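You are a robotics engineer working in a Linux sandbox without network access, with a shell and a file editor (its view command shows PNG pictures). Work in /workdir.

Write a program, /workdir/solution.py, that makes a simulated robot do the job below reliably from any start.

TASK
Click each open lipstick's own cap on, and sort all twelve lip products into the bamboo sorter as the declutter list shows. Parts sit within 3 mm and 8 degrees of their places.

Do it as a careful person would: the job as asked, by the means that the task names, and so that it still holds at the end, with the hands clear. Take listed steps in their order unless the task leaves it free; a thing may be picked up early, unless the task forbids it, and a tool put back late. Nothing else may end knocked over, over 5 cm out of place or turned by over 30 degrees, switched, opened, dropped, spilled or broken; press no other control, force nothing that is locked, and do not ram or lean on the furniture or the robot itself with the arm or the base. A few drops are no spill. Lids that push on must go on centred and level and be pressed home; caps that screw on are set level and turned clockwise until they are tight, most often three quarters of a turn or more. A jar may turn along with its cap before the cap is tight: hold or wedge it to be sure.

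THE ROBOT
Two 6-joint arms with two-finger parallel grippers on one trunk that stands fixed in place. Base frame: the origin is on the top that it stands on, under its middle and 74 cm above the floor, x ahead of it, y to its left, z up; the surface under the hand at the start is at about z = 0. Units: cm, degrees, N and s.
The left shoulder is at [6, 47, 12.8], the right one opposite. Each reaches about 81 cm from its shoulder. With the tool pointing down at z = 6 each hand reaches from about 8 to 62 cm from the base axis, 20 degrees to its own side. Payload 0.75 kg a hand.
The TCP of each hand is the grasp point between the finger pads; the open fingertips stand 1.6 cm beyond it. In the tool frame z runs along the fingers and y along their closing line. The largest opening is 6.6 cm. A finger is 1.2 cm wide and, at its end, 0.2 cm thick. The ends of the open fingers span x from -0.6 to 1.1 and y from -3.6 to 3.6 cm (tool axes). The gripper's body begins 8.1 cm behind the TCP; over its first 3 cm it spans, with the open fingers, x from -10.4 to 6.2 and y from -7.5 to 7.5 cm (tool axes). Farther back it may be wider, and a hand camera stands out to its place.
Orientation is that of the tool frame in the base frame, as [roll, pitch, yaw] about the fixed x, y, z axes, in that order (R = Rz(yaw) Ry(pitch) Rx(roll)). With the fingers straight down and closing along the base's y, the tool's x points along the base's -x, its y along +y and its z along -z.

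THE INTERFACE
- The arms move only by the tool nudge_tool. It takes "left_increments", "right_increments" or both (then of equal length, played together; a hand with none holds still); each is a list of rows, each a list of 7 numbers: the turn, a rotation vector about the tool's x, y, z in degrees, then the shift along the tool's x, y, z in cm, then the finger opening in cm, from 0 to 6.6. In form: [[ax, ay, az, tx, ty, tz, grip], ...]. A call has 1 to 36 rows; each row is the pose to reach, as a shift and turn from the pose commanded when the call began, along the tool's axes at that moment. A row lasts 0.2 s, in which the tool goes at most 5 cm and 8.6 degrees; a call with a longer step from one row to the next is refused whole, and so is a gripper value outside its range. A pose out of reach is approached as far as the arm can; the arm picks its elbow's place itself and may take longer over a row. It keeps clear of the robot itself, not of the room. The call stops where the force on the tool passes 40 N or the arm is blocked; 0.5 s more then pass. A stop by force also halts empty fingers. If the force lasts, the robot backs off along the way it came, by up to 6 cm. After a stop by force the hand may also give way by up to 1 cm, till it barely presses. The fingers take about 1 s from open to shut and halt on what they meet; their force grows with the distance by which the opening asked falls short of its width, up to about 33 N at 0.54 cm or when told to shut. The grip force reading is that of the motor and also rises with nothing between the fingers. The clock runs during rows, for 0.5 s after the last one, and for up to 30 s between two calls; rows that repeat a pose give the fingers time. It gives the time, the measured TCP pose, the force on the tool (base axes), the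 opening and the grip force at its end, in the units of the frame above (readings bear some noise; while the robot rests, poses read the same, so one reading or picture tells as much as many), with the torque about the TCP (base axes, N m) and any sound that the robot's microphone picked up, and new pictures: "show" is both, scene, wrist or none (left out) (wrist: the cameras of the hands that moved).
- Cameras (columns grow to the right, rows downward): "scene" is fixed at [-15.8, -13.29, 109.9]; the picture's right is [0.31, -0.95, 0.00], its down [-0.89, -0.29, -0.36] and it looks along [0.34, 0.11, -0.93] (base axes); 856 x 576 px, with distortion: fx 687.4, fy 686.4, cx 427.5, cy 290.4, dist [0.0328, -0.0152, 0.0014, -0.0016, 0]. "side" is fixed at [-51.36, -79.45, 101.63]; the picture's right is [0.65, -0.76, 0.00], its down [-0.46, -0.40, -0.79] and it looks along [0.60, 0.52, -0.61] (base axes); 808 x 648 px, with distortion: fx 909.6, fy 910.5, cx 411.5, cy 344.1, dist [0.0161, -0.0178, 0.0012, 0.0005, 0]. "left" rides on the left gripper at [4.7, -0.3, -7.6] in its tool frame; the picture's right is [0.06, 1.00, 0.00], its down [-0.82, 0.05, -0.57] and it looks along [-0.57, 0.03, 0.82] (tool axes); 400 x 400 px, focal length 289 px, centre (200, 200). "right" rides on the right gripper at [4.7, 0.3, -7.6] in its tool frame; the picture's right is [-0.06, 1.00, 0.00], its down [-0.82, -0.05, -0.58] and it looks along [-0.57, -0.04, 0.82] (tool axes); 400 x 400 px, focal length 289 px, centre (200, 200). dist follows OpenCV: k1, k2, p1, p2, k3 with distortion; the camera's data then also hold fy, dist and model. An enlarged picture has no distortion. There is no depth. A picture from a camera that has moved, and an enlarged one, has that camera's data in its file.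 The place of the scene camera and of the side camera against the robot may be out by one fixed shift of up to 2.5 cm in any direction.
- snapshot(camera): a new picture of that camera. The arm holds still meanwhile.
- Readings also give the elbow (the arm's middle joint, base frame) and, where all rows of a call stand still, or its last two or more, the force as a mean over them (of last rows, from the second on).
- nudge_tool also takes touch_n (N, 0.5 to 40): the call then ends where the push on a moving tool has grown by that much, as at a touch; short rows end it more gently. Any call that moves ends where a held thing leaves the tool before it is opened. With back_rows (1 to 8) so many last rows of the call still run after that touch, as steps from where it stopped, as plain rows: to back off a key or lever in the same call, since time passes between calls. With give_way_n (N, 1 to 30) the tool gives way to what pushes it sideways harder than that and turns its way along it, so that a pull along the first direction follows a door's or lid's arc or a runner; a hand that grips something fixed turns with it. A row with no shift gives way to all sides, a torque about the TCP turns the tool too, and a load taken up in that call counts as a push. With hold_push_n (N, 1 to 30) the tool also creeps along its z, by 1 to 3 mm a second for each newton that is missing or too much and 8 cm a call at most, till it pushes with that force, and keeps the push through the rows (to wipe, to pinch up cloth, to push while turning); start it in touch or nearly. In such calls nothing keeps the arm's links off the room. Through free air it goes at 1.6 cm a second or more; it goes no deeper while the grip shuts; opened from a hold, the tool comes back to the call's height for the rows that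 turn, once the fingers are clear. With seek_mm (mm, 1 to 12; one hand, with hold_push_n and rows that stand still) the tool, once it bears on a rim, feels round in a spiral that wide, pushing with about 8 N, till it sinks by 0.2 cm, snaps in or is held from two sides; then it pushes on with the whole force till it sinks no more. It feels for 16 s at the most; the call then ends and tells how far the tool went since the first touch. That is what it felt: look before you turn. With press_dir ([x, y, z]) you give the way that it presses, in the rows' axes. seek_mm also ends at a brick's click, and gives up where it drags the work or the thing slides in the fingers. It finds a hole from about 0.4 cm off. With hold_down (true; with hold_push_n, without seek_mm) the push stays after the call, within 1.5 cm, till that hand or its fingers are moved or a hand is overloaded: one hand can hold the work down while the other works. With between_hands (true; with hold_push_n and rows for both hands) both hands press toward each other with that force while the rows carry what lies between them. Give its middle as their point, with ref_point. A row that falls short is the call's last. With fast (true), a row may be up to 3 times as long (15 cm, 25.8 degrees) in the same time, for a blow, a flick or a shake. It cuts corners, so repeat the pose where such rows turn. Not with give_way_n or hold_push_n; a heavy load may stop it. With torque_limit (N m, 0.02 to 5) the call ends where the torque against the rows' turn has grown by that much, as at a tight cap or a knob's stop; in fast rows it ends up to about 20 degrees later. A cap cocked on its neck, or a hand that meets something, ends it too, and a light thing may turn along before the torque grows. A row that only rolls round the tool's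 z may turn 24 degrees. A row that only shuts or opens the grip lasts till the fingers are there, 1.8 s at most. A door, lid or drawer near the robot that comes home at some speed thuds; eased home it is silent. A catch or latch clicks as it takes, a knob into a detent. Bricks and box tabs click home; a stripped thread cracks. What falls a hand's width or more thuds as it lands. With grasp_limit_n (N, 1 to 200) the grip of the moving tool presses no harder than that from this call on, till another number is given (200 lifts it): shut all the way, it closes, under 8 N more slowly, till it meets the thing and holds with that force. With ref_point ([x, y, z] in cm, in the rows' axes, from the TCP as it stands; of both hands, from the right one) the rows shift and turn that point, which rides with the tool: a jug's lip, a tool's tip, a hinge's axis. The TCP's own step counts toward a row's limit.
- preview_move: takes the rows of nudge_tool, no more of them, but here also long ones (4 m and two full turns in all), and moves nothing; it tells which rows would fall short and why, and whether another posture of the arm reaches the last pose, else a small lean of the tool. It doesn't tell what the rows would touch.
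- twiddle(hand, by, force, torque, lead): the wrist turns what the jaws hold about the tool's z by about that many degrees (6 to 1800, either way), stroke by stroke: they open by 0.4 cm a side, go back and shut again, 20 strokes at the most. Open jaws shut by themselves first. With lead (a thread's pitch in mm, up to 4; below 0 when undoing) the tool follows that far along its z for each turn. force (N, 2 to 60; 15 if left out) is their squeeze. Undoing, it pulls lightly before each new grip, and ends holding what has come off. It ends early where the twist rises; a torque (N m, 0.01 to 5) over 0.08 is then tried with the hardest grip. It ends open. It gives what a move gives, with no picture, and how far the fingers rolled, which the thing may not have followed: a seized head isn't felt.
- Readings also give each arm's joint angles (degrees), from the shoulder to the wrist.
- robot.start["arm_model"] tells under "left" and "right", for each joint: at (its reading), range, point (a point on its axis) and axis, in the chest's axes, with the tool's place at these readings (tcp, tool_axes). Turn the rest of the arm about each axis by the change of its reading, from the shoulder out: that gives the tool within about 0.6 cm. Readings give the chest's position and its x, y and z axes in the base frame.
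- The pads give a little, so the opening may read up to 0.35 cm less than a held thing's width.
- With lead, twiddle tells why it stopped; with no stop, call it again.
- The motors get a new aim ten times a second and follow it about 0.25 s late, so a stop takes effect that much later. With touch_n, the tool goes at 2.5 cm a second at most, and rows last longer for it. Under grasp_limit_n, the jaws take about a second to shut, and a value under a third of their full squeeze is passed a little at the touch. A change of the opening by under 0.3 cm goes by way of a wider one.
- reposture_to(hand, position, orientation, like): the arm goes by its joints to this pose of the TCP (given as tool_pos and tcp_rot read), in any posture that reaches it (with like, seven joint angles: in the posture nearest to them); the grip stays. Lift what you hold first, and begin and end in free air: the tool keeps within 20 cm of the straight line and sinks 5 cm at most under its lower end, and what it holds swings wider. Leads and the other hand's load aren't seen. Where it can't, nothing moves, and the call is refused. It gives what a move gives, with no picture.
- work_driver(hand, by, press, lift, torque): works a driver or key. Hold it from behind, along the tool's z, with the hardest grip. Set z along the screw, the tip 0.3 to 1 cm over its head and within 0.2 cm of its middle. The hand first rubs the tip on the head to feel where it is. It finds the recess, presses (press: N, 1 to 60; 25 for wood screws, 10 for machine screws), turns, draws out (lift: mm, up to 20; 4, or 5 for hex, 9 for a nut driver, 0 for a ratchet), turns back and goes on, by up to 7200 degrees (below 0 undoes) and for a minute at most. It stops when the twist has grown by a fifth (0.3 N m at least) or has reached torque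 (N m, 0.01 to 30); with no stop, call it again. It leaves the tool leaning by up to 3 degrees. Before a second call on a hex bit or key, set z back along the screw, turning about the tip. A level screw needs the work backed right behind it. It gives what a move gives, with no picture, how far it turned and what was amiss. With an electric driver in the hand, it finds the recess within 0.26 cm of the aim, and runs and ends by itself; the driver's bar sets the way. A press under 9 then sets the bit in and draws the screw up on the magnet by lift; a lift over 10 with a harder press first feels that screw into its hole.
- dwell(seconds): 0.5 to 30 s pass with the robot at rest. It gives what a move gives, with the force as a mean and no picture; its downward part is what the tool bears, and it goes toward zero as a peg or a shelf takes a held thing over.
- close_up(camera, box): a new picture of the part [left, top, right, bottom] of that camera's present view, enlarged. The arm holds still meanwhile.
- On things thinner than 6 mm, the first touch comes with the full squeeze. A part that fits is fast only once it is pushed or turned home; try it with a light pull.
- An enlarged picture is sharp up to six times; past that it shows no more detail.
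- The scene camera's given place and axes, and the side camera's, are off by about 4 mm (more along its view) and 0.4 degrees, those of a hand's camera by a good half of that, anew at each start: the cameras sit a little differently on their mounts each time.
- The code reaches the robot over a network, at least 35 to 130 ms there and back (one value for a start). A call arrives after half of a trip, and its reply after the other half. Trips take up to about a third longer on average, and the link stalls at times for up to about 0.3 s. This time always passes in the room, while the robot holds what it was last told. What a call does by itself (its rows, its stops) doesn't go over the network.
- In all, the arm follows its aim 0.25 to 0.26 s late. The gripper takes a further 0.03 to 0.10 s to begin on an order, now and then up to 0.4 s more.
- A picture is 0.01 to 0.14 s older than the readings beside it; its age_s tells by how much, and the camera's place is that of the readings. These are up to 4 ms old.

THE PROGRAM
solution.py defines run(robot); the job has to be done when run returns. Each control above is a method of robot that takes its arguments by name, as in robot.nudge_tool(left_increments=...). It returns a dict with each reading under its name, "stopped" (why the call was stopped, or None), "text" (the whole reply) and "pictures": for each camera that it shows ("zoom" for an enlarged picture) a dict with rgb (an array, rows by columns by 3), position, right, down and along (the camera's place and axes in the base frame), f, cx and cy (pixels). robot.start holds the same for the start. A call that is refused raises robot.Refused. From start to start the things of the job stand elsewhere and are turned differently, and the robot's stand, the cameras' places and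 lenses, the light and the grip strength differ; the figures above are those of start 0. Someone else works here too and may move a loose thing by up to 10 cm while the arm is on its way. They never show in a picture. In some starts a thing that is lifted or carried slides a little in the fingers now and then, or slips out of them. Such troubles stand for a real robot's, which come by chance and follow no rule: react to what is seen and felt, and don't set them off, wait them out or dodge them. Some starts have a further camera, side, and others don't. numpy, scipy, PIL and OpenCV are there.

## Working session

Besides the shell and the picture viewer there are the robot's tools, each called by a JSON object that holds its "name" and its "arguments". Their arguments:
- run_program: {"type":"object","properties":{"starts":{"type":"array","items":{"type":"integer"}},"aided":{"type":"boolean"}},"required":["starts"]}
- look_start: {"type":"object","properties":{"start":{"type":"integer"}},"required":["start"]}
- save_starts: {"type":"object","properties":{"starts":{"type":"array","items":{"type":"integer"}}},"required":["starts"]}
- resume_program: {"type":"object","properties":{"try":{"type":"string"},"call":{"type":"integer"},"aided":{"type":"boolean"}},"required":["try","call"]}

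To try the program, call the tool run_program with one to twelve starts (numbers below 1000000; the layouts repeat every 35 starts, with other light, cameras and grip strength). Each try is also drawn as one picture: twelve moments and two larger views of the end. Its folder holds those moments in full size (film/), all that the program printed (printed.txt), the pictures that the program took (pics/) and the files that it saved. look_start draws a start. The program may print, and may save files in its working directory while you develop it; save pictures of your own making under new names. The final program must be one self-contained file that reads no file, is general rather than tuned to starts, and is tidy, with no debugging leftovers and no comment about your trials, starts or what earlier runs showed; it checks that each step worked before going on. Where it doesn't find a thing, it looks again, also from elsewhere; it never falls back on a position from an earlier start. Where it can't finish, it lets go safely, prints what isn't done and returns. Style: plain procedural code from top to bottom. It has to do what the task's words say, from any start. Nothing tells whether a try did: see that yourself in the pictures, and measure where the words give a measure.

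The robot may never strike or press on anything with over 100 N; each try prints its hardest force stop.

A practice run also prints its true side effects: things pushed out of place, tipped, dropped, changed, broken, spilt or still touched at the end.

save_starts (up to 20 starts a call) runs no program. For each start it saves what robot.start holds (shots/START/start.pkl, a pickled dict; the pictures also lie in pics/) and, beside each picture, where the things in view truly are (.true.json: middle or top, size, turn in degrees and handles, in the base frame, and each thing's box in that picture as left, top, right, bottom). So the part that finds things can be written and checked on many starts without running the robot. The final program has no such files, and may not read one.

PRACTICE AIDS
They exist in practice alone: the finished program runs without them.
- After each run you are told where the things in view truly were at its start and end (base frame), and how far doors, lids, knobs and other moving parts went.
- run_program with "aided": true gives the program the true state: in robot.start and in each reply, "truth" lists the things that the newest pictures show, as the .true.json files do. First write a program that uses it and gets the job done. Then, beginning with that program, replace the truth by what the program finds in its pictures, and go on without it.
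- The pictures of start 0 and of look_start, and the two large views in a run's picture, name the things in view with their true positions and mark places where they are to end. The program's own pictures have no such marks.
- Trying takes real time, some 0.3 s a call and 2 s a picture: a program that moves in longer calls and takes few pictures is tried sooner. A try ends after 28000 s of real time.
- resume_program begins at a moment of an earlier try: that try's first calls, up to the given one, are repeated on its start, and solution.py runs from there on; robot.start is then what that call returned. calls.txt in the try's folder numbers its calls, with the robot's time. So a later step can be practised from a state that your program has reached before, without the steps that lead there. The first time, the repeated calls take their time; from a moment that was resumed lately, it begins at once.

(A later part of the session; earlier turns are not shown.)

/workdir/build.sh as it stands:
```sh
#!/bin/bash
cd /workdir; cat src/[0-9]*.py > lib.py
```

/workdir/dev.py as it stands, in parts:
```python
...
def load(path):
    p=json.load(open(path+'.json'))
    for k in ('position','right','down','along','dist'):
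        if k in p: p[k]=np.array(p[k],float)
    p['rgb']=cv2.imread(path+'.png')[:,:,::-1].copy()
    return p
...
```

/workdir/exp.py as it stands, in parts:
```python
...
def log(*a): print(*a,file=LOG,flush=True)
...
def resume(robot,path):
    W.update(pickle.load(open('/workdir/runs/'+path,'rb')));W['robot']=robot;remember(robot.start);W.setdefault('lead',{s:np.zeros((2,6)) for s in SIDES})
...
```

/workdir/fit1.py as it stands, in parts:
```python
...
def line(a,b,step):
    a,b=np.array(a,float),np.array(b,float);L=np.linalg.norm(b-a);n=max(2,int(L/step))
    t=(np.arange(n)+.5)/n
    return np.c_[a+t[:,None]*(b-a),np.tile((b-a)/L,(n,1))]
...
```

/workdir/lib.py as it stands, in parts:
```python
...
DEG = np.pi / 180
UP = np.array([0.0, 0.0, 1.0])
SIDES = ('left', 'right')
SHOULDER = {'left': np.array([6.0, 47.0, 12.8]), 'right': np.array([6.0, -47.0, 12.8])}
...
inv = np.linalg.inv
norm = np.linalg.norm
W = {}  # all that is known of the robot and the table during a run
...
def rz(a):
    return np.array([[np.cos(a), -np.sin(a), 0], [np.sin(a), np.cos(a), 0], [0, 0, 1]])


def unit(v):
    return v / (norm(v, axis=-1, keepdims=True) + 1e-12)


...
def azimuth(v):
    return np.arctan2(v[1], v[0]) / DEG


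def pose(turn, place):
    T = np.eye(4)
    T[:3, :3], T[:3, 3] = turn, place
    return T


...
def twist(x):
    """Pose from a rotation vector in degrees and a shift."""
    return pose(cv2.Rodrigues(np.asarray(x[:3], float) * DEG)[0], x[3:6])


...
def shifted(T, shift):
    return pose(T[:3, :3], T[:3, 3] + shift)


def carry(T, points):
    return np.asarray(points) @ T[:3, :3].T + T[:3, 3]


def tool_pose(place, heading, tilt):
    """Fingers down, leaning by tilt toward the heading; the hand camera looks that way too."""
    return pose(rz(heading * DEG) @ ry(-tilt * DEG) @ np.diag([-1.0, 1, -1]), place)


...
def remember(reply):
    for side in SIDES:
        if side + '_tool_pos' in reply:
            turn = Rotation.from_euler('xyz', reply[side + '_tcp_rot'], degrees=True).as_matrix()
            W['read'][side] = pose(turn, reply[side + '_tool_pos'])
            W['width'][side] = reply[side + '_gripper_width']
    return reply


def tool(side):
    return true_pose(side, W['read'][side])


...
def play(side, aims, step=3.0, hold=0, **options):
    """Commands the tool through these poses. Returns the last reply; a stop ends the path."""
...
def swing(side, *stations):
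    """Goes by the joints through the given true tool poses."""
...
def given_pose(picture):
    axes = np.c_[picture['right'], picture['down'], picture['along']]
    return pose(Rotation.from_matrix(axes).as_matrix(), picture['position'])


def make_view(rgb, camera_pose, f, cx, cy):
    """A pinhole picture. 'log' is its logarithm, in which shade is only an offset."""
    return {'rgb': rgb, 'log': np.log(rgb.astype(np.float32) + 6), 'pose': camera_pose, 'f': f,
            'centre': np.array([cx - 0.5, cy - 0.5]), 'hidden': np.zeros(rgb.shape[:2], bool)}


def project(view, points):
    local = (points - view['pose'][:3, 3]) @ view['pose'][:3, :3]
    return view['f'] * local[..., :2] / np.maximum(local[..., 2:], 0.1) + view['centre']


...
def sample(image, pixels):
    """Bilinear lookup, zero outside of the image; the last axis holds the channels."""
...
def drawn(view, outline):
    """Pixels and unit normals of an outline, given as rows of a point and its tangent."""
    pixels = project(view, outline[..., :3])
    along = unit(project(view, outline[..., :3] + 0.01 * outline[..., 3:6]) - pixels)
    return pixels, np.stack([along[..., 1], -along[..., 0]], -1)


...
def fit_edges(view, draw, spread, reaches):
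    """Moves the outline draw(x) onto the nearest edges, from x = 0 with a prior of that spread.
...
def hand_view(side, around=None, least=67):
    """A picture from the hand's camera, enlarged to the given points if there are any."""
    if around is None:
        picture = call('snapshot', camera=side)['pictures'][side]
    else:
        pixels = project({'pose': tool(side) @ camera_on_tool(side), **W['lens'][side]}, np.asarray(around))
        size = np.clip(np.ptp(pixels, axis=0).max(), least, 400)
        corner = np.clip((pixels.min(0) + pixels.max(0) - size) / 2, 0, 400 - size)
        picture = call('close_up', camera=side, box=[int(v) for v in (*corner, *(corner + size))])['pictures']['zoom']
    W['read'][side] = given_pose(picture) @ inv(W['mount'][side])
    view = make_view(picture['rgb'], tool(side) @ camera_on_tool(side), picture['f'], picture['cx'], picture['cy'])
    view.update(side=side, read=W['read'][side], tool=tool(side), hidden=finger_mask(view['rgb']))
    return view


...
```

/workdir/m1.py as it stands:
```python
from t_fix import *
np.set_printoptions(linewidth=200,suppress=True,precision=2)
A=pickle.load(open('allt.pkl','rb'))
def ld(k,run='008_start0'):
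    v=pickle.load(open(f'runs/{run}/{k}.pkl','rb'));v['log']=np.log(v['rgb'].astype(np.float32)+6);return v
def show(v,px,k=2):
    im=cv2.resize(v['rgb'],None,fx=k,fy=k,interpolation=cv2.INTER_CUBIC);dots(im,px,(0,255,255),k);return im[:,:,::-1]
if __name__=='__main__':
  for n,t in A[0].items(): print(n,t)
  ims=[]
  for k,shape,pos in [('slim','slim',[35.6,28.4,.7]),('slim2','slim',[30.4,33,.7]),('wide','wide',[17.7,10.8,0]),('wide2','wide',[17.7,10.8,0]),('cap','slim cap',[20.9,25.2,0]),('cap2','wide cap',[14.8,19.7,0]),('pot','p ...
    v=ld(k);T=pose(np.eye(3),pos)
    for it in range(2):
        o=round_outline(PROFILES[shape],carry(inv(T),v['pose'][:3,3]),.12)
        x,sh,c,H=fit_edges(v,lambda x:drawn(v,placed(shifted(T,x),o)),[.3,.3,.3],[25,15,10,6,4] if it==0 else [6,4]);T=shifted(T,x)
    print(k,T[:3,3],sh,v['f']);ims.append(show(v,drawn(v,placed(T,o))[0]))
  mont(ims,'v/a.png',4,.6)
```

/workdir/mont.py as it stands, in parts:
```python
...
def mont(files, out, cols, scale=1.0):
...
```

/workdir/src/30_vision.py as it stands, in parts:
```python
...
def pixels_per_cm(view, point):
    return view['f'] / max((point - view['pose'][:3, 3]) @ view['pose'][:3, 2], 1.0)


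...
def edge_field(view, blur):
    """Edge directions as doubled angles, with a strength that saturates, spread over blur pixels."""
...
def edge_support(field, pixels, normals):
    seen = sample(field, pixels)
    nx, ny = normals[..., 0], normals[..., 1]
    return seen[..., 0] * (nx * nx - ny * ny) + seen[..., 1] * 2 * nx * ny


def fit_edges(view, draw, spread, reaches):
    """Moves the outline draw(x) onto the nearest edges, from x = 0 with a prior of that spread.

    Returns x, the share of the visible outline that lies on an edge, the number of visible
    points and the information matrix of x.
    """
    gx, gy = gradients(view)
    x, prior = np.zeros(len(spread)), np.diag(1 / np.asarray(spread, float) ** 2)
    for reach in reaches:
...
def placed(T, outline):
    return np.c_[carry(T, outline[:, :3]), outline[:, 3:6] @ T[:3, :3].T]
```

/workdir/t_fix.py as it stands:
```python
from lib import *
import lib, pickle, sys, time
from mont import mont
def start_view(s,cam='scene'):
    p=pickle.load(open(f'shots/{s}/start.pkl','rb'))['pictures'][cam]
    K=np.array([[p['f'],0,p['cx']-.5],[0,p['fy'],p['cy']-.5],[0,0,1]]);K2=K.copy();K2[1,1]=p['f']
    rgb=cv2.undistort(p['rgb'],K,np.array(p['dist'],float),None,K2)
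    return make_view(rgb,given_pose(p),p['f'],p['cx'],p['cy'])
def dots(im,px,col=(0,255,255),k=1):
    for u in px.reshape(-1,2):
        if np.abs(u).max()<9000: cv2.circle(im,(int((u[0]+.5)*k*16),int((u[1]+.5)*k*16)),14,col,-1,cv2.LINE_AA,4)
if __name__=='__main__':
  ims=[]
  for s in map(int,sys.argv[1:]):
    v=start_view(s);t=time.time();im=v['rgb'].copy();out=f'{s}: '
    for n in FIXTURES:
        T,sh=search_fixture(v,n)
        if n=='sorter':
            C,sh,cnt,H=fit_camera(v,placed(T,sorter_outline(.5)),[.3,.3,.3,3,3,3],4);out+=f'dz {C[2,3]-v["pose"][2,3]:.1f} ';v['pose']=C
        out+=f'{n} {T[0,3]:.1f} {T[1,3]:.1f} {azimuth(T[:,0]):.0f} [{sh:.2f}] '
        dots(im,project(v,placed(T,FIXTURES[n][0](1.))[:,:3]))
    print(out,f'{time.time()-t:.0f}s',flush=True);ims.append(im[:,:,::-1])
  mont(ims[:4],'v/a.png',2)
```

View /workdir/v/a.png

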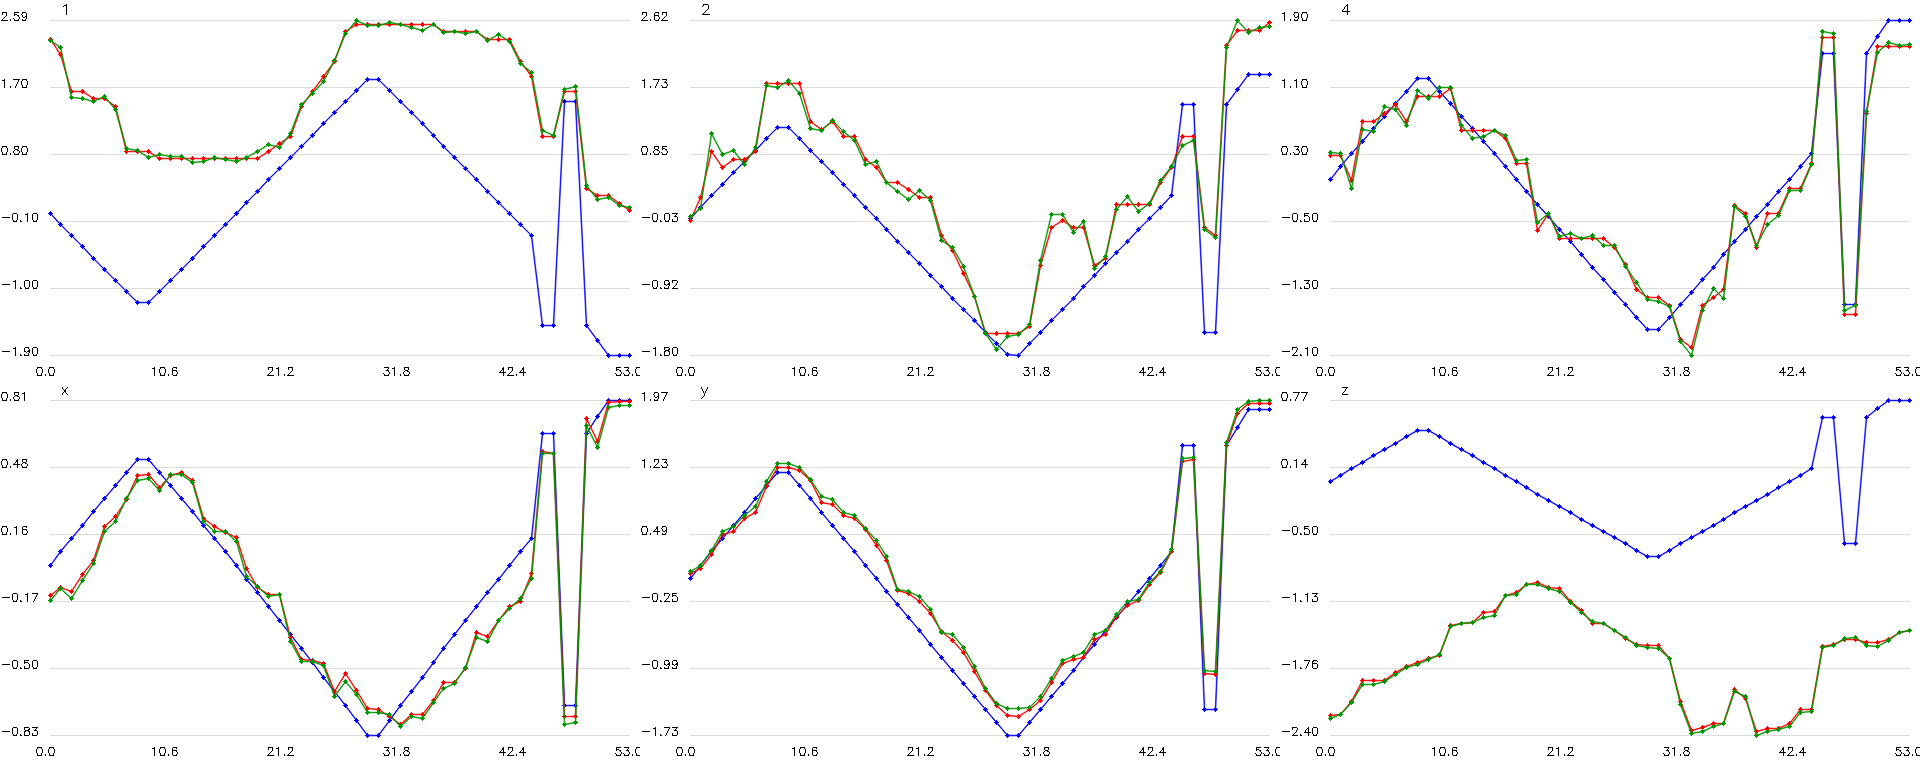

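```bash
cd /workdir && cat > solution.py <<'E'
import sys; sys.path.insert(0,'/workdir')
from exp import *
np.set_printoptions(precision=1)
def run(robot):
    resume(robot,'008_start0/W.pkl')
    side='left';rng=np.random.default_rng(1);tip=np.array([0,0,4.])
    def err(g): return g-carry(tool(side),tip)
    def f(e,T):
        a=azimuth(T[:3,3]-SHOULDER[side])*DEG;e=rz(-a)@e*10;return f'{e[0]:+.1f},{e[1]:+.1f},{e[2]:+.1f}'
    for T in (tool_pose([30,-2,15],-65,0),tool_pose([32,30,18],10,0),tool_pose([36,-8,16],-80,22)):
        swing(side,shifted(T,6*UP),T);g0=carry(T,tip)
        for m in 'AABBCC':
            g=g0+np.r_[rng.normal(0,.2,2),0];out=[]
            play(side,[shifted(W['aim'][side],4*UP),W['aim'][side]],step=1.5,hold=1);out.append(f(err(g),T))
            for i in range(5 if m=='A' else 3):
                e=err(g);A=shifted(W['aim'][side],e)
                if m=='A': play(side,[A],hold=1)
                if m=='B':
                    t=np.cross(UP,unit(T[:3,3]-SHOULDER[side]))
                    play(side,[shifted(A,3.5*UP+.8*t),shifted(A,3.5*UP+.8*t),shifted(A,2*UP),A],step=1.,hold=1)
                if m=='C':
                    t=np.cross(UP,unit(T[:3,3]-SHOULDER[side]));r=np.cross(t,UP)
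                    play(side,[shifted(A,a*(np.cos(k*np.pi/2)*t+np.sin(k*np.pi/2)*r)) for k,a in enumerate(np.linspace(.7,0,17))],step=3,hold=1)
                out.append(f(err(g),T))
            out.append('>')
            for i in range(3):
                g=g-UP;play(side,[shifted(W['aim'][side],-UP)],step=.34,hold=1);out.append(f(err(g),T))
            log(m,' '.join(out))
            play(side,[shifted(W['aim'][side],3*UP)])
E
```

```text
(no output)
```

{"name": "resume_program", "arguments": {"try": "008_start0", "call": 44}}

```text
start 0: the program ran to its end; ended at 367 s after 159 calls; force stops 0; side effects: none; picture: runs/011_start0/film.png
truly, at the start (base frame, cm): slim wine lipstick middle [35.6, 28.4, 4.8], turned -90.0 degrees; slim sand lipstick middle [35.6, 37.6, 4.8], turned -90.0 degrees; slim tangerine lipstick middle [30.4, 33.0, 4.8], turned -90.0 degrees; toffee lipstick middle [17.7, 10.8, 3.4], turned 48.0 degrees; magenta lipstick middle [13.7, 2.3, 3.4], turned -98.0 degrees; grape lipstick middle [52.8, 23.8, 3.4], turned -66.0 degrees; lemon balm pot middle [47.5, -47.5, 1.2], turned -102.0 degrees; blueberry balm pot middle [36.7, -41.9, 1.6], turned -96.0 degrees; lime balm pot middle [18.4, -27.7, 1.2], turned 84.0 degrees; square aqua gloss middle [32.2, -28.2, 1.3], turned 148.0 degrees; square ruby gloss middle [43.3, -34.8, 0.9], turned -92.0 degrees; square amber gloss middle [16.5, -18.1, 0.9], turned -110.0 degrees; slim wine lipstick cap middle [31.2, 41.8, 2.1], turned -115.0 degrees; slim sand lipstick cap middle [20.9, 25.2, 2.1], turned -24.0 degrees; slim tangerine lipstick cap middle [41.6, 9.5, 2.1], turned -146.0 degrees; toffee lipstick cap middle [14.8, 19.7, 1.9], turned -140.0 degrees
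truly, at the end (base frame, cm): slim wine lipstick middle [35.6, 28.4, 4.8], turned -90.0 degrees; slim sand lipstick middle [35.6, 37.6, 4.8], turned -90.0 degrees; slim tangerine lipstick middle [30.4, 33.0, 4.8], turned -90.0 degrees; toffee lipstick middle [17.7, 10.8, 3.4], turned 48.0 degrees; magenta lipstick middle [13.7, 2.3, 3.4], turned -98.0 degrees; grape lipstick middle [52.8, 23.8, 3.4], turned -66.0 degrees; lemon balm pot middle [47.5, -47.5, 1.2], turned -102.0 degrees; blueberry balm pot middle [36.7, -41.9, 1.6], turned -96.0 degrees; lime balm pot middle [18.4, -27.7, 1.2], turned 84.0 degrees; square aqua gloss middle [32.2, -28.2, 1.3], turned 148.0 degrees; square ruby gloss middle [43.3, -34.8, 0.9], turned -92.0 degrees; square amber gloss middle [16.5, -18.1, 0.9], turned -110.0 degrees; slim wine lipstick cap middle [31.2, 41.8, 2.1], turned -115.0 degrees; slim sand lipstick cap middle [20.9, 25.2, 2.1], turned -24.0 degrees; slim tangerine lipstick cap middle [41.6, 9.5, 2.1], turned -146.0 degrees; toffee lipstick cap middle [14.8, 19.7, 1.9], turned -140.0 degrees
```

```bash
cd /workdir && cat runs/011_start0/log.txt
```

```text
A -0.8,+2.1,+5.2 +1.2,+1.8,+3.2 -0.1,-0.3,-7.4 -1.0,-0.3,+1.9 +0.5,-0.6,+2.9 +0.5,-0.3,-1.1 > -0.0,-0.4,-0.5 +0.6,-0.5,-0.2 +1.3,-0.4,+0.7
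A +3.7,-2.3,+0.4 +1.2,-2.1,-12.0 -0.5,+0.5,+2.5 -0.1,+0.5,+2.5 +0.6,+0.4,-1.1 +0.5,+0.4,-1.9 > -0.7,+0.4,+1.3 +0.3,+0.4,+7.2 +0.5,+0.4,+7.9
B -2.6,+2.8,-41.3 +0.3,+0.1,+14.9 -0.2,-0.7,-0.5 -0.5,+0.4,-0.5 > +0.5,+0.5,-0.7 +1.0,+0.4,-1.2 +1.6,+0.2,-0.9
B -0.5,-2.2,-48.9 +0.5,+0.4,+13.0 -0.6,-0.9,+0.5 +0.9,+0.3,-0.1 > +2.1,+0.5,+0.1 +1.5,+0.4,-1.3 +1.2,+0.5,-2.2
C +1.4,+1.7,-0.8 +1.3,+1.1,-3.5 -0.1,+0.1,-2.0 -0.7,+0.7,-4.9 > -0.9,+0.7,+1.1 -0.7,+0.2,+5.1 +0.7,+0.3,+6.0
C -1.7,+0.2,+5.8 +0.7,-0.2,-5.7 -0.3,+0.2,-4.5 +0.2,-0.4,+5.5 > +0.9,-0.6,+10.6 +0.3,-0.3,+8.7 +1.8,-0.4,+11.0
A +3.3,-2.8,-63.1 +0.6,-0.7,-7.0 +0.4,+0.1,+1.4 +0.6,+0.3,+2.1 +1.1,-0.0,+3.3 +0.5,+0.2,+0.5 > -1.4,+0.5,-4.2 -1.2,+0.3,-3.9 -1.8,+0.5,-4.1
A -2.6,+2.6,-3.0 -0.9,+1.0,+1.4 +0.4,+0.2,+2.3 +1.6,+0.2,+2.4 +2.1,-0.2,+0.2 +0.3,-0.7,-1.9 > -3.0,-0.8,-6.8 -3.3,-1.0,-7.5 -2.8,-1.2,-8.3
B -1.8,-1.9,-6.5 +1.6,-0.4,+1.6 -1.4,-0.0,-2.9 +1.0,-0.6,+1.4 > +1.3,-0.3,+0.3 +1.6,-0.1,-0.0 +1.2,+0.1,-0.1
B -0.1,-0.6,+1.9 -0.9,-0.2,-0.2 +0.2,+1.0,+0.9 +0.0,-1.6,-1.3 > -1.1,-1.6,-2.7 +0.5,-1.4,-2.1 -0.3,-1.4,-3.2
C +1.9,+0.1,-0.1 +1.6,+0.1,+3.4 -0.4,+0.8,+0.4 -0.1,-0.7,-0.7 > -1.0,-0.9,-4.3 -0.4,-0.8,-5.9 -1.2,-0.8,-6.0
C -0.9,+2.5,-3.9 +2.7,+1.3,+3.8 -1.0,-0.4,-0.4 +0.5,-0.6,-0.3 > -2.0,-0.4,-4.8 -0.3,-0.5,-4.4 -0.4,-0.5,-6.2
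A +121.4,-113.2,-146.0 +84.0,-99.0,-98.3 +73.8,-92.9,-83.5 +69.0,-90.7,-76.5 +62.7,-87.3,-69.0 +59.4,-84.5,-65.2 > +58.6,-82.7,-50.2 +59.7,-81.2,-50.4 +61.8,-80.2,-50.8
A +58.7,-75.7,-64.2 +56.1,-76.1,-60.1 +51.8,-71.9,-58.1 +50.8,-72.0,-57.6 +49.1,-69.5,-54.1 +45.5,-68.0,-51.1 > +47.4,-65.7,-31.4 +48.6,-64.2,-30.8 +50.5,-61.4,-30.6
B +46.3,-64.5,-51.1 +46.3,-64.5,-51.3 +45.9,-64.6,-47.0 +45.1,-64.7,-45.5 > +45.4,-64.3,-33.1 +47.2,-62.0,-34.5 +47.8,-59.9,-34.7
B +48.6,-60.6,-46.1 +48.1,-60.8,-45.8 +48.1,-60.8,-45.6 +47.0,-60.9,-45.0 > +48.1,-59.9,-30.3 +49.9,-57.5,-30.0 +51.0,-56.1,-30.4
C +40.3,-61.4,-47.1 +39.5,-61.6,-46.0 +35.6,-60.0,-43.9 +34.7,-58.8,-42.8 > +35.3,-57.7,-21.9 +36.9,-56.5,-21.3 +38.0,-55.3,-22.2
C +37.5,-58.7,-37.1 +36.7,-58.7,-34.2 +33.9,-57.3,-31.9 +33.3,-56.2,-31.6 > +33.7,-54.7,-18.6 +35.0,-53.5,-17.4 +36.8,-51.2,-18.1
```

```bash
cd /workdir
python3 - <<'E'
from m1 import *
ims=[]
for w in (6.6,3,.5):
    v=ld(f'fl_{w}','009_start0');print(v['width'])
    im=cv2.resize((255*(v['rgb']/255.)**.5).astype(np.uint8),None,fx=1.6,fy=1.6,interpolation=cv2.INTER_CUBIC)
    for u in range(0,400,50):
        cv2.putText(im,str(u),(int(u*1.6),10),0,.35,(255,0,0));cv2.putText(im,str(u),(0,int(u*1.6)+4),0,.35,(255,0,0))
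    ims.append(im[:,:,::-1])
for k in ('g1','g2'):
    v=ld(k);im=(255*(v['rgb']/255.)**.5).astype(np.uint8)[150:390,80:320];ims.append(cv2.resize(im,(640,640),interpolation=cv2.INTER_CUBIC)[:,:,::-1])
mont(ims,'v/a.png',3)
E
```

```text
6.57
3.01
0.61
```

View /workdir/v/a.png

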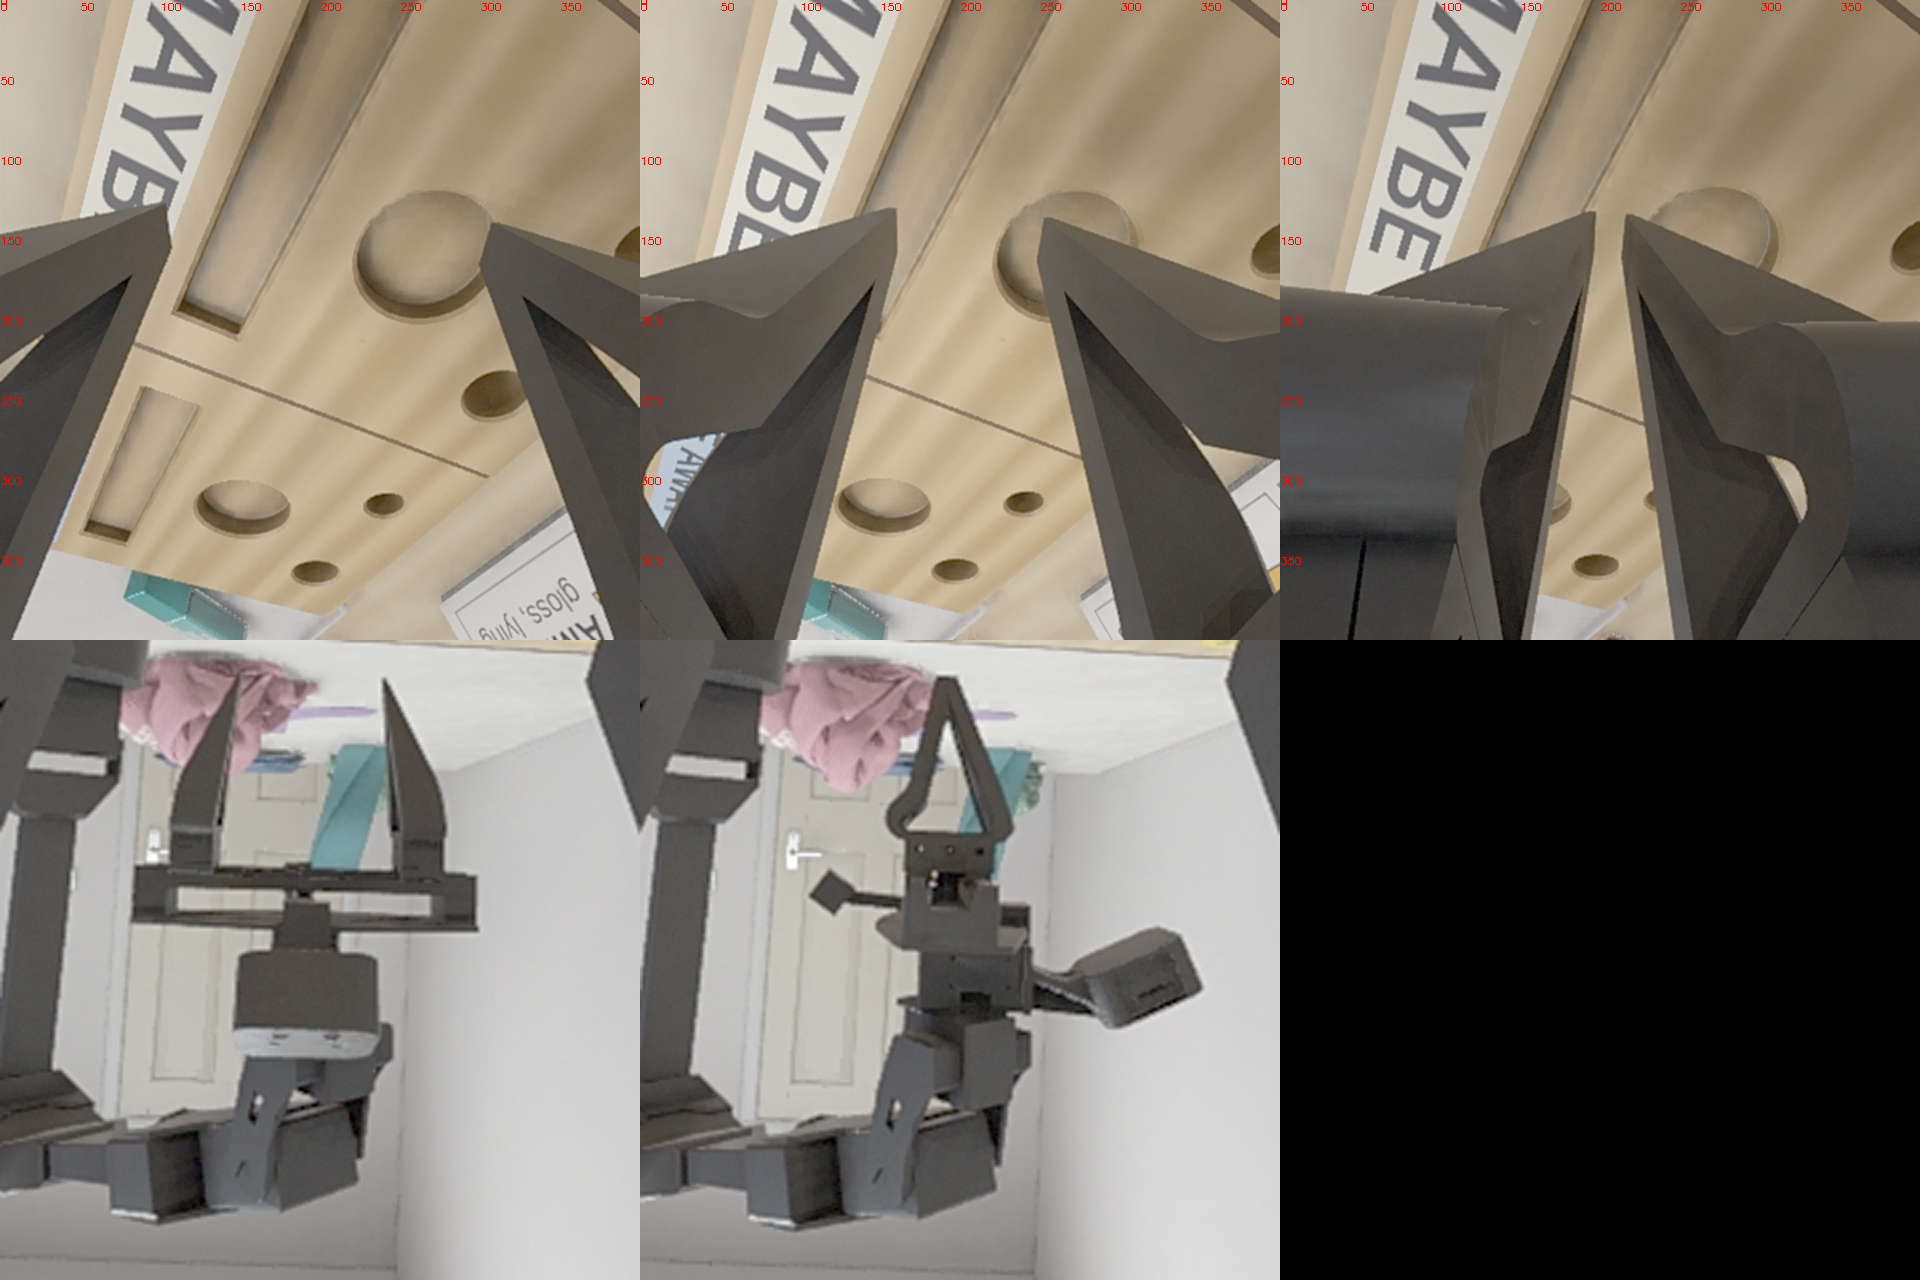

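```bash
cd /workdir && python3 - <<'E'
from m1 import *
ims=[]
for k,T,ax in (('g1',tool_pose([25,-22,13.8],90,0),1),('g2',ld('f2')['tool'],0)):
    v=ld(k);s=30;a=np.arange(-14,14,1/s);b=np.arange(-22,3,1/s)
    P=np.zeros((len(b),len(a),3));P[...,ax]=a[None];P[...,2]=b[:,None]
    im=sample((255*(v['rgb']/255.)**.5).astype(np.uint8),project(v,carry(T,P))).copy()
    for u in range(-14,14,2): cv2.line(im,((u+14)*s,0),((u+14)*s,900),(255,0,0) if u==0 else (120,160,255));cv2.putText(im,str(u),((u+14)*s,12),0,.45,(255,0,0))
    for u in range(-22,3,2): cv2.line(im,(0,(u+22)*s),(900,(u+22)*s),(255,0,0) if u==0 else (120,160,255));cv2.putText(im,str(u),(0,(u+22)*s),0,.45,(255,0,0))
    ims.append(im[:,:,::-1])
mont(ims,'v/a.png',2)
# finger corners from the start pictures, on the plane y=+-w/2
ims=[]
for s,side in ((0,'left'),(0,'right'),(3,'left'),(3,'right'),(7,'left'),(7,'right')):
  S=pickle.load(open(f'shots/{s}/start.pkl','rb'));p=S['pictures'][side]
  T=pose(Rotation.from_euler('xyz',S[side+'_tcp_rot'],degrees=True).as_matrix(),S[side+'_tool_pos'])
  v=make_view(p['rgb'],inv(T)@given_pose(p),p['f'],p['cx'],p['cy'])
  for sg in (1,-1):
    s_=50;a=np.arange(-2.5,2.5,1/s_);b=np.arange(-3.5,2.5,1/s_)
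    P=np.zeros((len(b),len(a),3));P[...,0]=a[None];P[...,2]=b[:,None];P[...,1]=sg*S[side+'_gripper_width']/2
    im=sample((255*(v['rgb']/255.)**.5).astype(np.uint8),project(v,P)).copy()
    for u in range(-2,3): cv2.line(im,(int((u+2.5)*s_),0),(int((u+2.5)*s_),900),(255,0,0) if u==0 else (120,160,255))
    for u in range(-3,3): cv2.line(im,(0,int((u+3.5)*s_)),(900,int((u+3.5)*s_)),(255,0,0) if u==0 else (120,160,255))
    ims.append(im[:,:,::-1])
mont(ims,'v/b.png',6)
E
```

```text
(no output)
```

View /workdir/v/a.png

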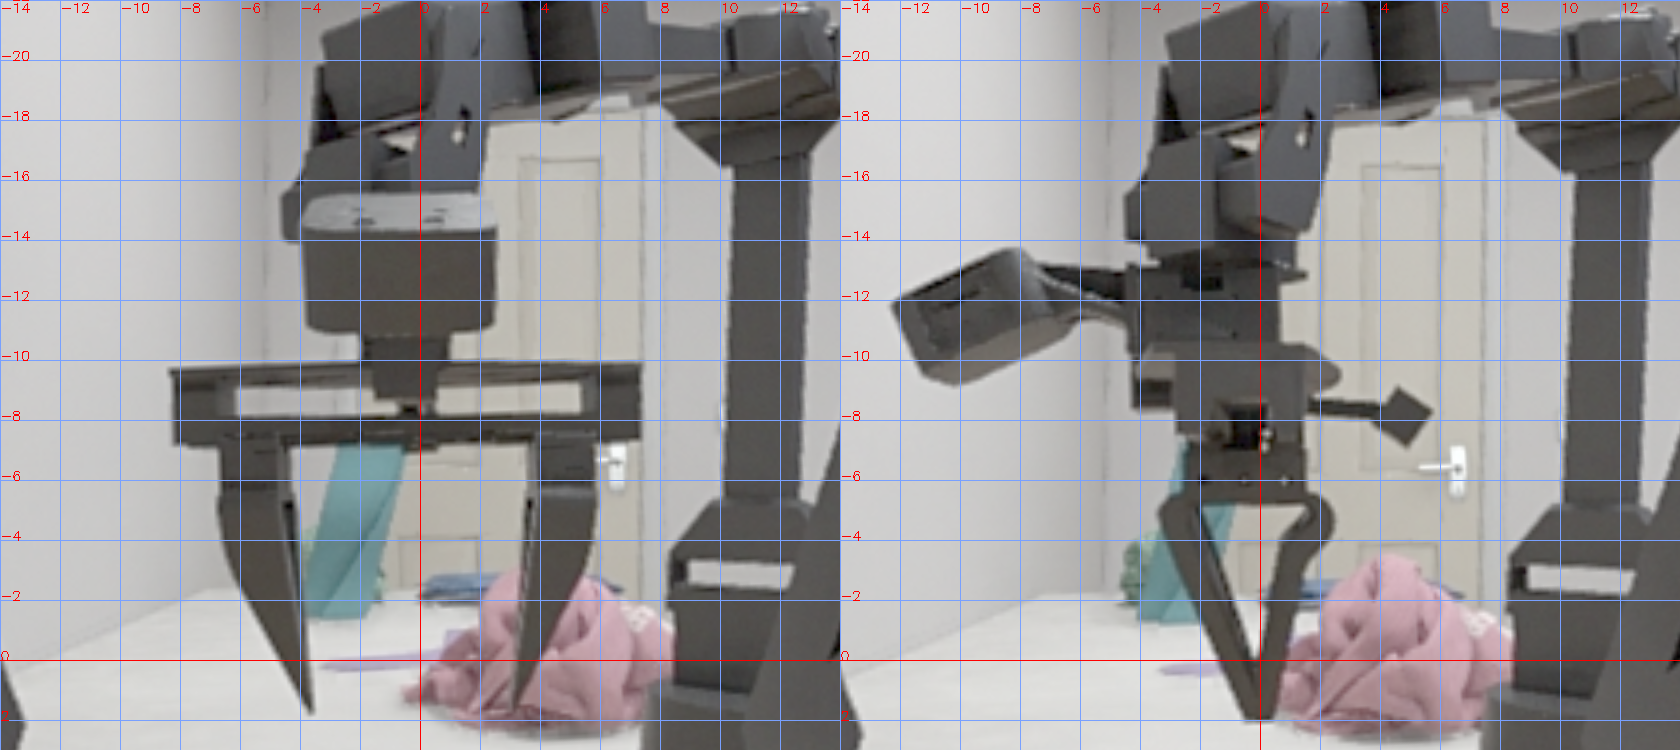

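View /workdir/v/b.png

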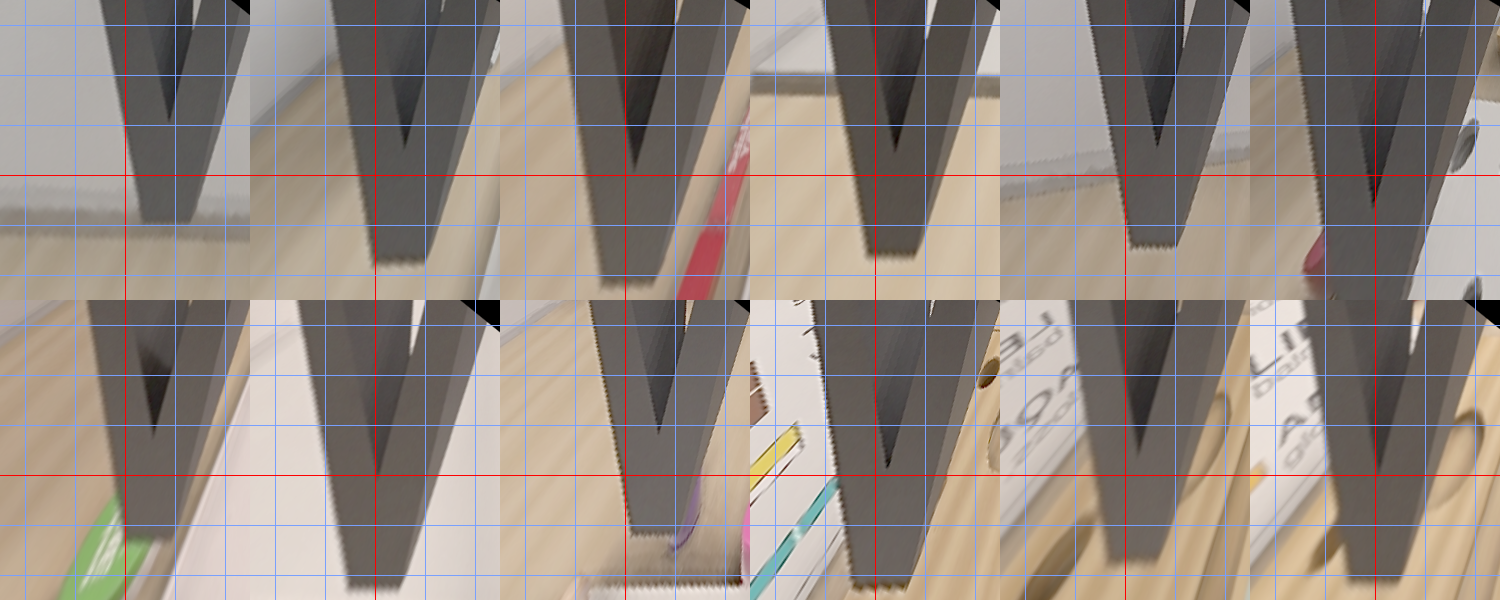

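```bash
cd /workdir && cat > m2.py <<'E'
from m1 import *
def bundle(views,draws,spread,reaches):
    big=make_view(np.hstack([v['rgb'] for v in views]),np.eye(4),1,0,0)
    for k in range(len(views)): big['hidden'][:,400*k:400*k+400]=views[k]['hidden'];big['hidden'][:,400*k:400*k+4]=True;big['hidden'][:,400*k+396:400*k+400]=True
    def draw(x):
        P,N=[],[]
        for k,d in enumerate(draws):
            p,n=d(x);p=p.copy();p[(p[:,0]<0)|(p[:,0]>399)]=-1000;P.append(p+[400*k,0]);N.append(n)
        return np.vstack(P),np.vstack(N)
    x,sh,c,H=fit_edges(big,draw,spread,reaches)
    return x,sh,np.sqrt(np.diag(inv(H))),show(big,draw(x)[0],1)
def seg(a,b,n):
    a,b=np.array(a,float),np.array(b,float);return np.c_[a+np.outer((np.arange(n)+.5)/n,b-a),np.tile(unit(b-a),(n,1))]
def finger(p,w):
    out=[]
    for s in (1,-1):
        y=w/2+p[0];A=[p[1],s*y,p[2]];B=[p[3],s*y,p[2]];B2=[p[3],s*(y+p[4]),p[2]]
        out+=[seg(A,B,12),seg(A,[p[5],s*(y+p[6]),-2],20),seg(B2,[p[7],s*(y+p[8]),-1],20)]
    return np.vstack(out)
if __name__=='__main__':
    Wk=pickle.load(open('runs/008_start0/W.pkl','rb'))
    vs=[ld(f'fl_{w}','009_start0') for w in (6.6,4.5,3,1.5,.5)]
    for v in vs: v['pose']=Wk['mount']['left'];v['hidden'][:]=False
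    def tri(pix):
        def r(x): return np.concatenate([(project(dict(v,pose=v['pose']@twist(x[3:])),np.array([x[0],s*(v['width']/2+x[1]),x[2]]))-np.array(q)) for v,s,q in pix]+[x[3:]/[.25,.25,.25,.2,.2,.3]*.5])
        o=least_squares(r,[0,0,1.6,0,0,0,0,0,0]);return o.x,np.abs(o.fun).max()
    a,b,c=vs[0],vs[2],vs[4]
    print(tri([(a,-1,(104,127)),(a,1,(307,139)),(b,-1,(159.5,130)),(b,1,(252.5,136)),(c,-1,(196,132)),(c,1,(216,133.5))]))
    print(tri([(a,-1,(107,153)),(a,1,(300,165)),(b,-1,(160,156)),(b,1,(248,162)),(c,-1,(195,158)),(c,1,(213,160))]))
    p0=np.array([0,-.45,1.6,.5,.1,-1.2,.35,1.2,1.2]);m0=np.array([0,0,0,-.2,.1,.3])
    for it in range(2):
        x,sh,sd,im=bundle(vs,[lambda x,v=v:drawn(dict(v,pose=v['pose']@twist(m0+x[9:])),finger(p0+x[:9],v['width'])) for v in vs],[.1,.2,.02,.2,.1,.5,.5,.5,.5]+[.2,.2,.2,.3,.3,.3],[16,12,8,5,3,2.5])
        p0=p0+x[:9];m0=m0+x[9:];print(p0,m0,sh)
    cv2.imwrite('v/a.png',im)
E
python3 m2.py
```

```text
(array([ 1.12,  0.02,  1.37,  0.01, -0.11, -0.18, -0.13, -0.01, -0.01]), np.float64(0.47215123375485746))
(array([ 0.23, -0.  ,  1.27,  0.02, -0.07, -0.4 , -0.13, -0.01, -0.01]), np.float64(0.7986549224702467))
[-0.01 -0.36  1.6   0.61  0.18 -1.66  0.36  1.13  1.33] [-0.02  0.17 -0.09 -0.21  0.25  0.56] 0.9884393063583815
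[-0.01 -0.36  1.6   0.61  0.2  -1.67  0.36  1.14  1.33] [-0.02  0.24 -0.09 -0.22  0.25  0.57] 0.9903660886319846
```

View /workdir/v/a.png

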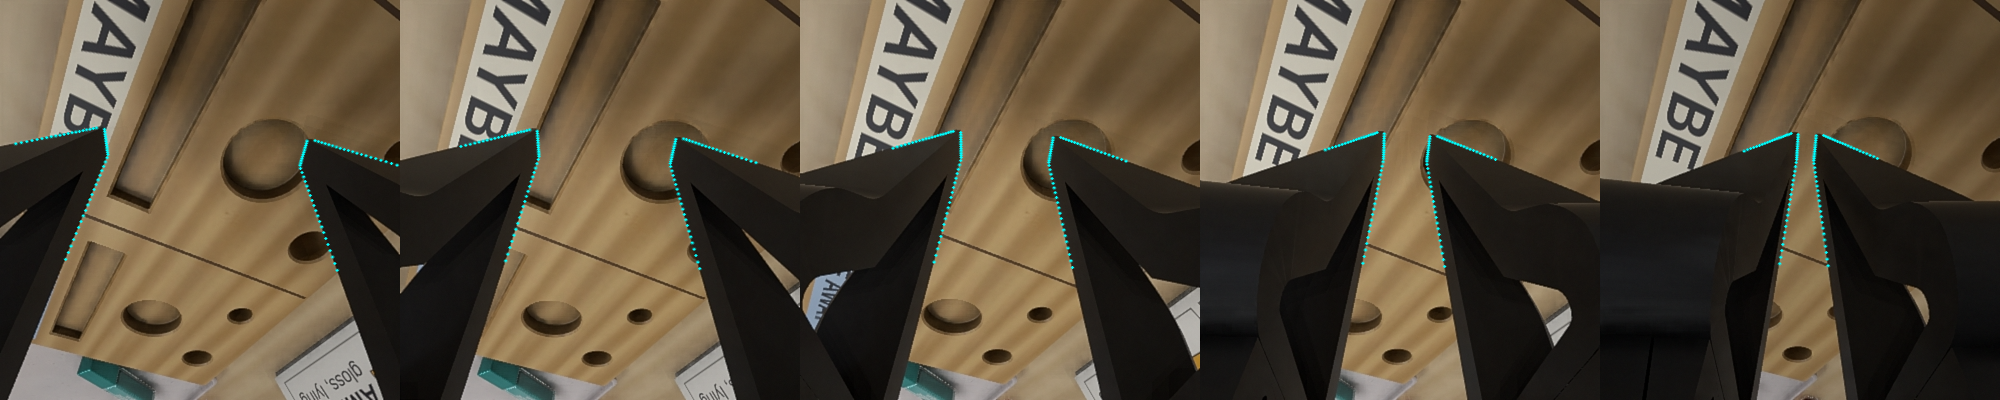

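```bash
cd /workdir && python3 - <<'E'
p='src/30_vision.py';s=open(p).read()
s=s.replace('''def fit_edges(''','''def slide_onto_edges(view, outline, span):
    """The shift across the line of sight, of up to span, that brings the outline onto the most edges."""
    scale = pixels_per_cm(view, outline[:, :3].mean(0))
    blur = max(1.5, span * scale / 16)
    steps = np.arange(-16, 17) * span / 16
    shifts = np.stack(np.meshgrid(steps, steps), -1).reshape(-1, 2)
    pixels, normals = drawn(view, outline[::1 + len(outline) // 250])
    support = edge_support(edge_field(view, blur), pixels + scale * shifts[:, None], normals).mean(1)
    return view['pose'][:3, :2] @ shifts[(support * (1 - 0.15 * (norm(shifts, axis=1) / span) ** 2)).argmax()]


def fit_edges(''')
open(p,'w').write(s)
E
./build.sh; python3 - <<'E'
from m2 import *
p0=np.array([-0.01,-0.36,1.6,0.61,0.2,-1.67,0.36,1.14,1.33]);R=[]
for s in range(35):
  S=pickle.load(open(f'shots/{s}/start.pkl','rb'))
  for side in SIDES:
    p=S['pictures'][side];T=pose(Rotation.from_euler('xyz',S[side+'_tcp_rot'],degrees=True).as_matrix(),S[side+'_tool_pos'])
    v=make_view(p['rgb'],inv(T)@given_pose(p),p['f'],p['cx'],p['cy']);o=finger(p0,S[side+'_gripper_width'])
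    d=slide_onto_edges(v,o,.8)
    x,sh,c,H=fit_edges(v,lambda x:drawn(v,placed(twist(np.r_[x[:3],d+x[3:]]),o)),[.5,.5,.5,.3,.3,.3],[10,7,5,3,2.5])
    R.append([side=='left',sh,*x[:3],*(d+x[3:]),p['f'],S[side+'_gripper_width'],*v['pose'][:3,3]])
R=np.array(R);print(np.sort(R[:,1])[:8])
for k in (1,0):
    r=R[(R[:,0]==k)&(R[:,1]>.8)];print(len(r),r.mean(0),r.std(0))
E
```

```text
[0.77 0.78 0.8  0.93 0.98 0.98 0.98 0.98]
35 [  1.     1.     0.09   0.02   0.13   0.26   0.04  -0.   288.9    6.6    4.71  -0.28  -7.56] [0.   0.01 0.14 0.1  0.13 0.19 0.15 0.24 0.   0.02 0.02 0.02 0.01]
32 [  0.     0.99  -0.15  -0.    -0.16   0.19   0.02   0.06 288.9    6.6    4.71   0.3   -7.53] [0.   0.01 0.14 0.13 0.14 0.21 0.13 0.2  0.   0.02 0.08 0.08 0.02]
```

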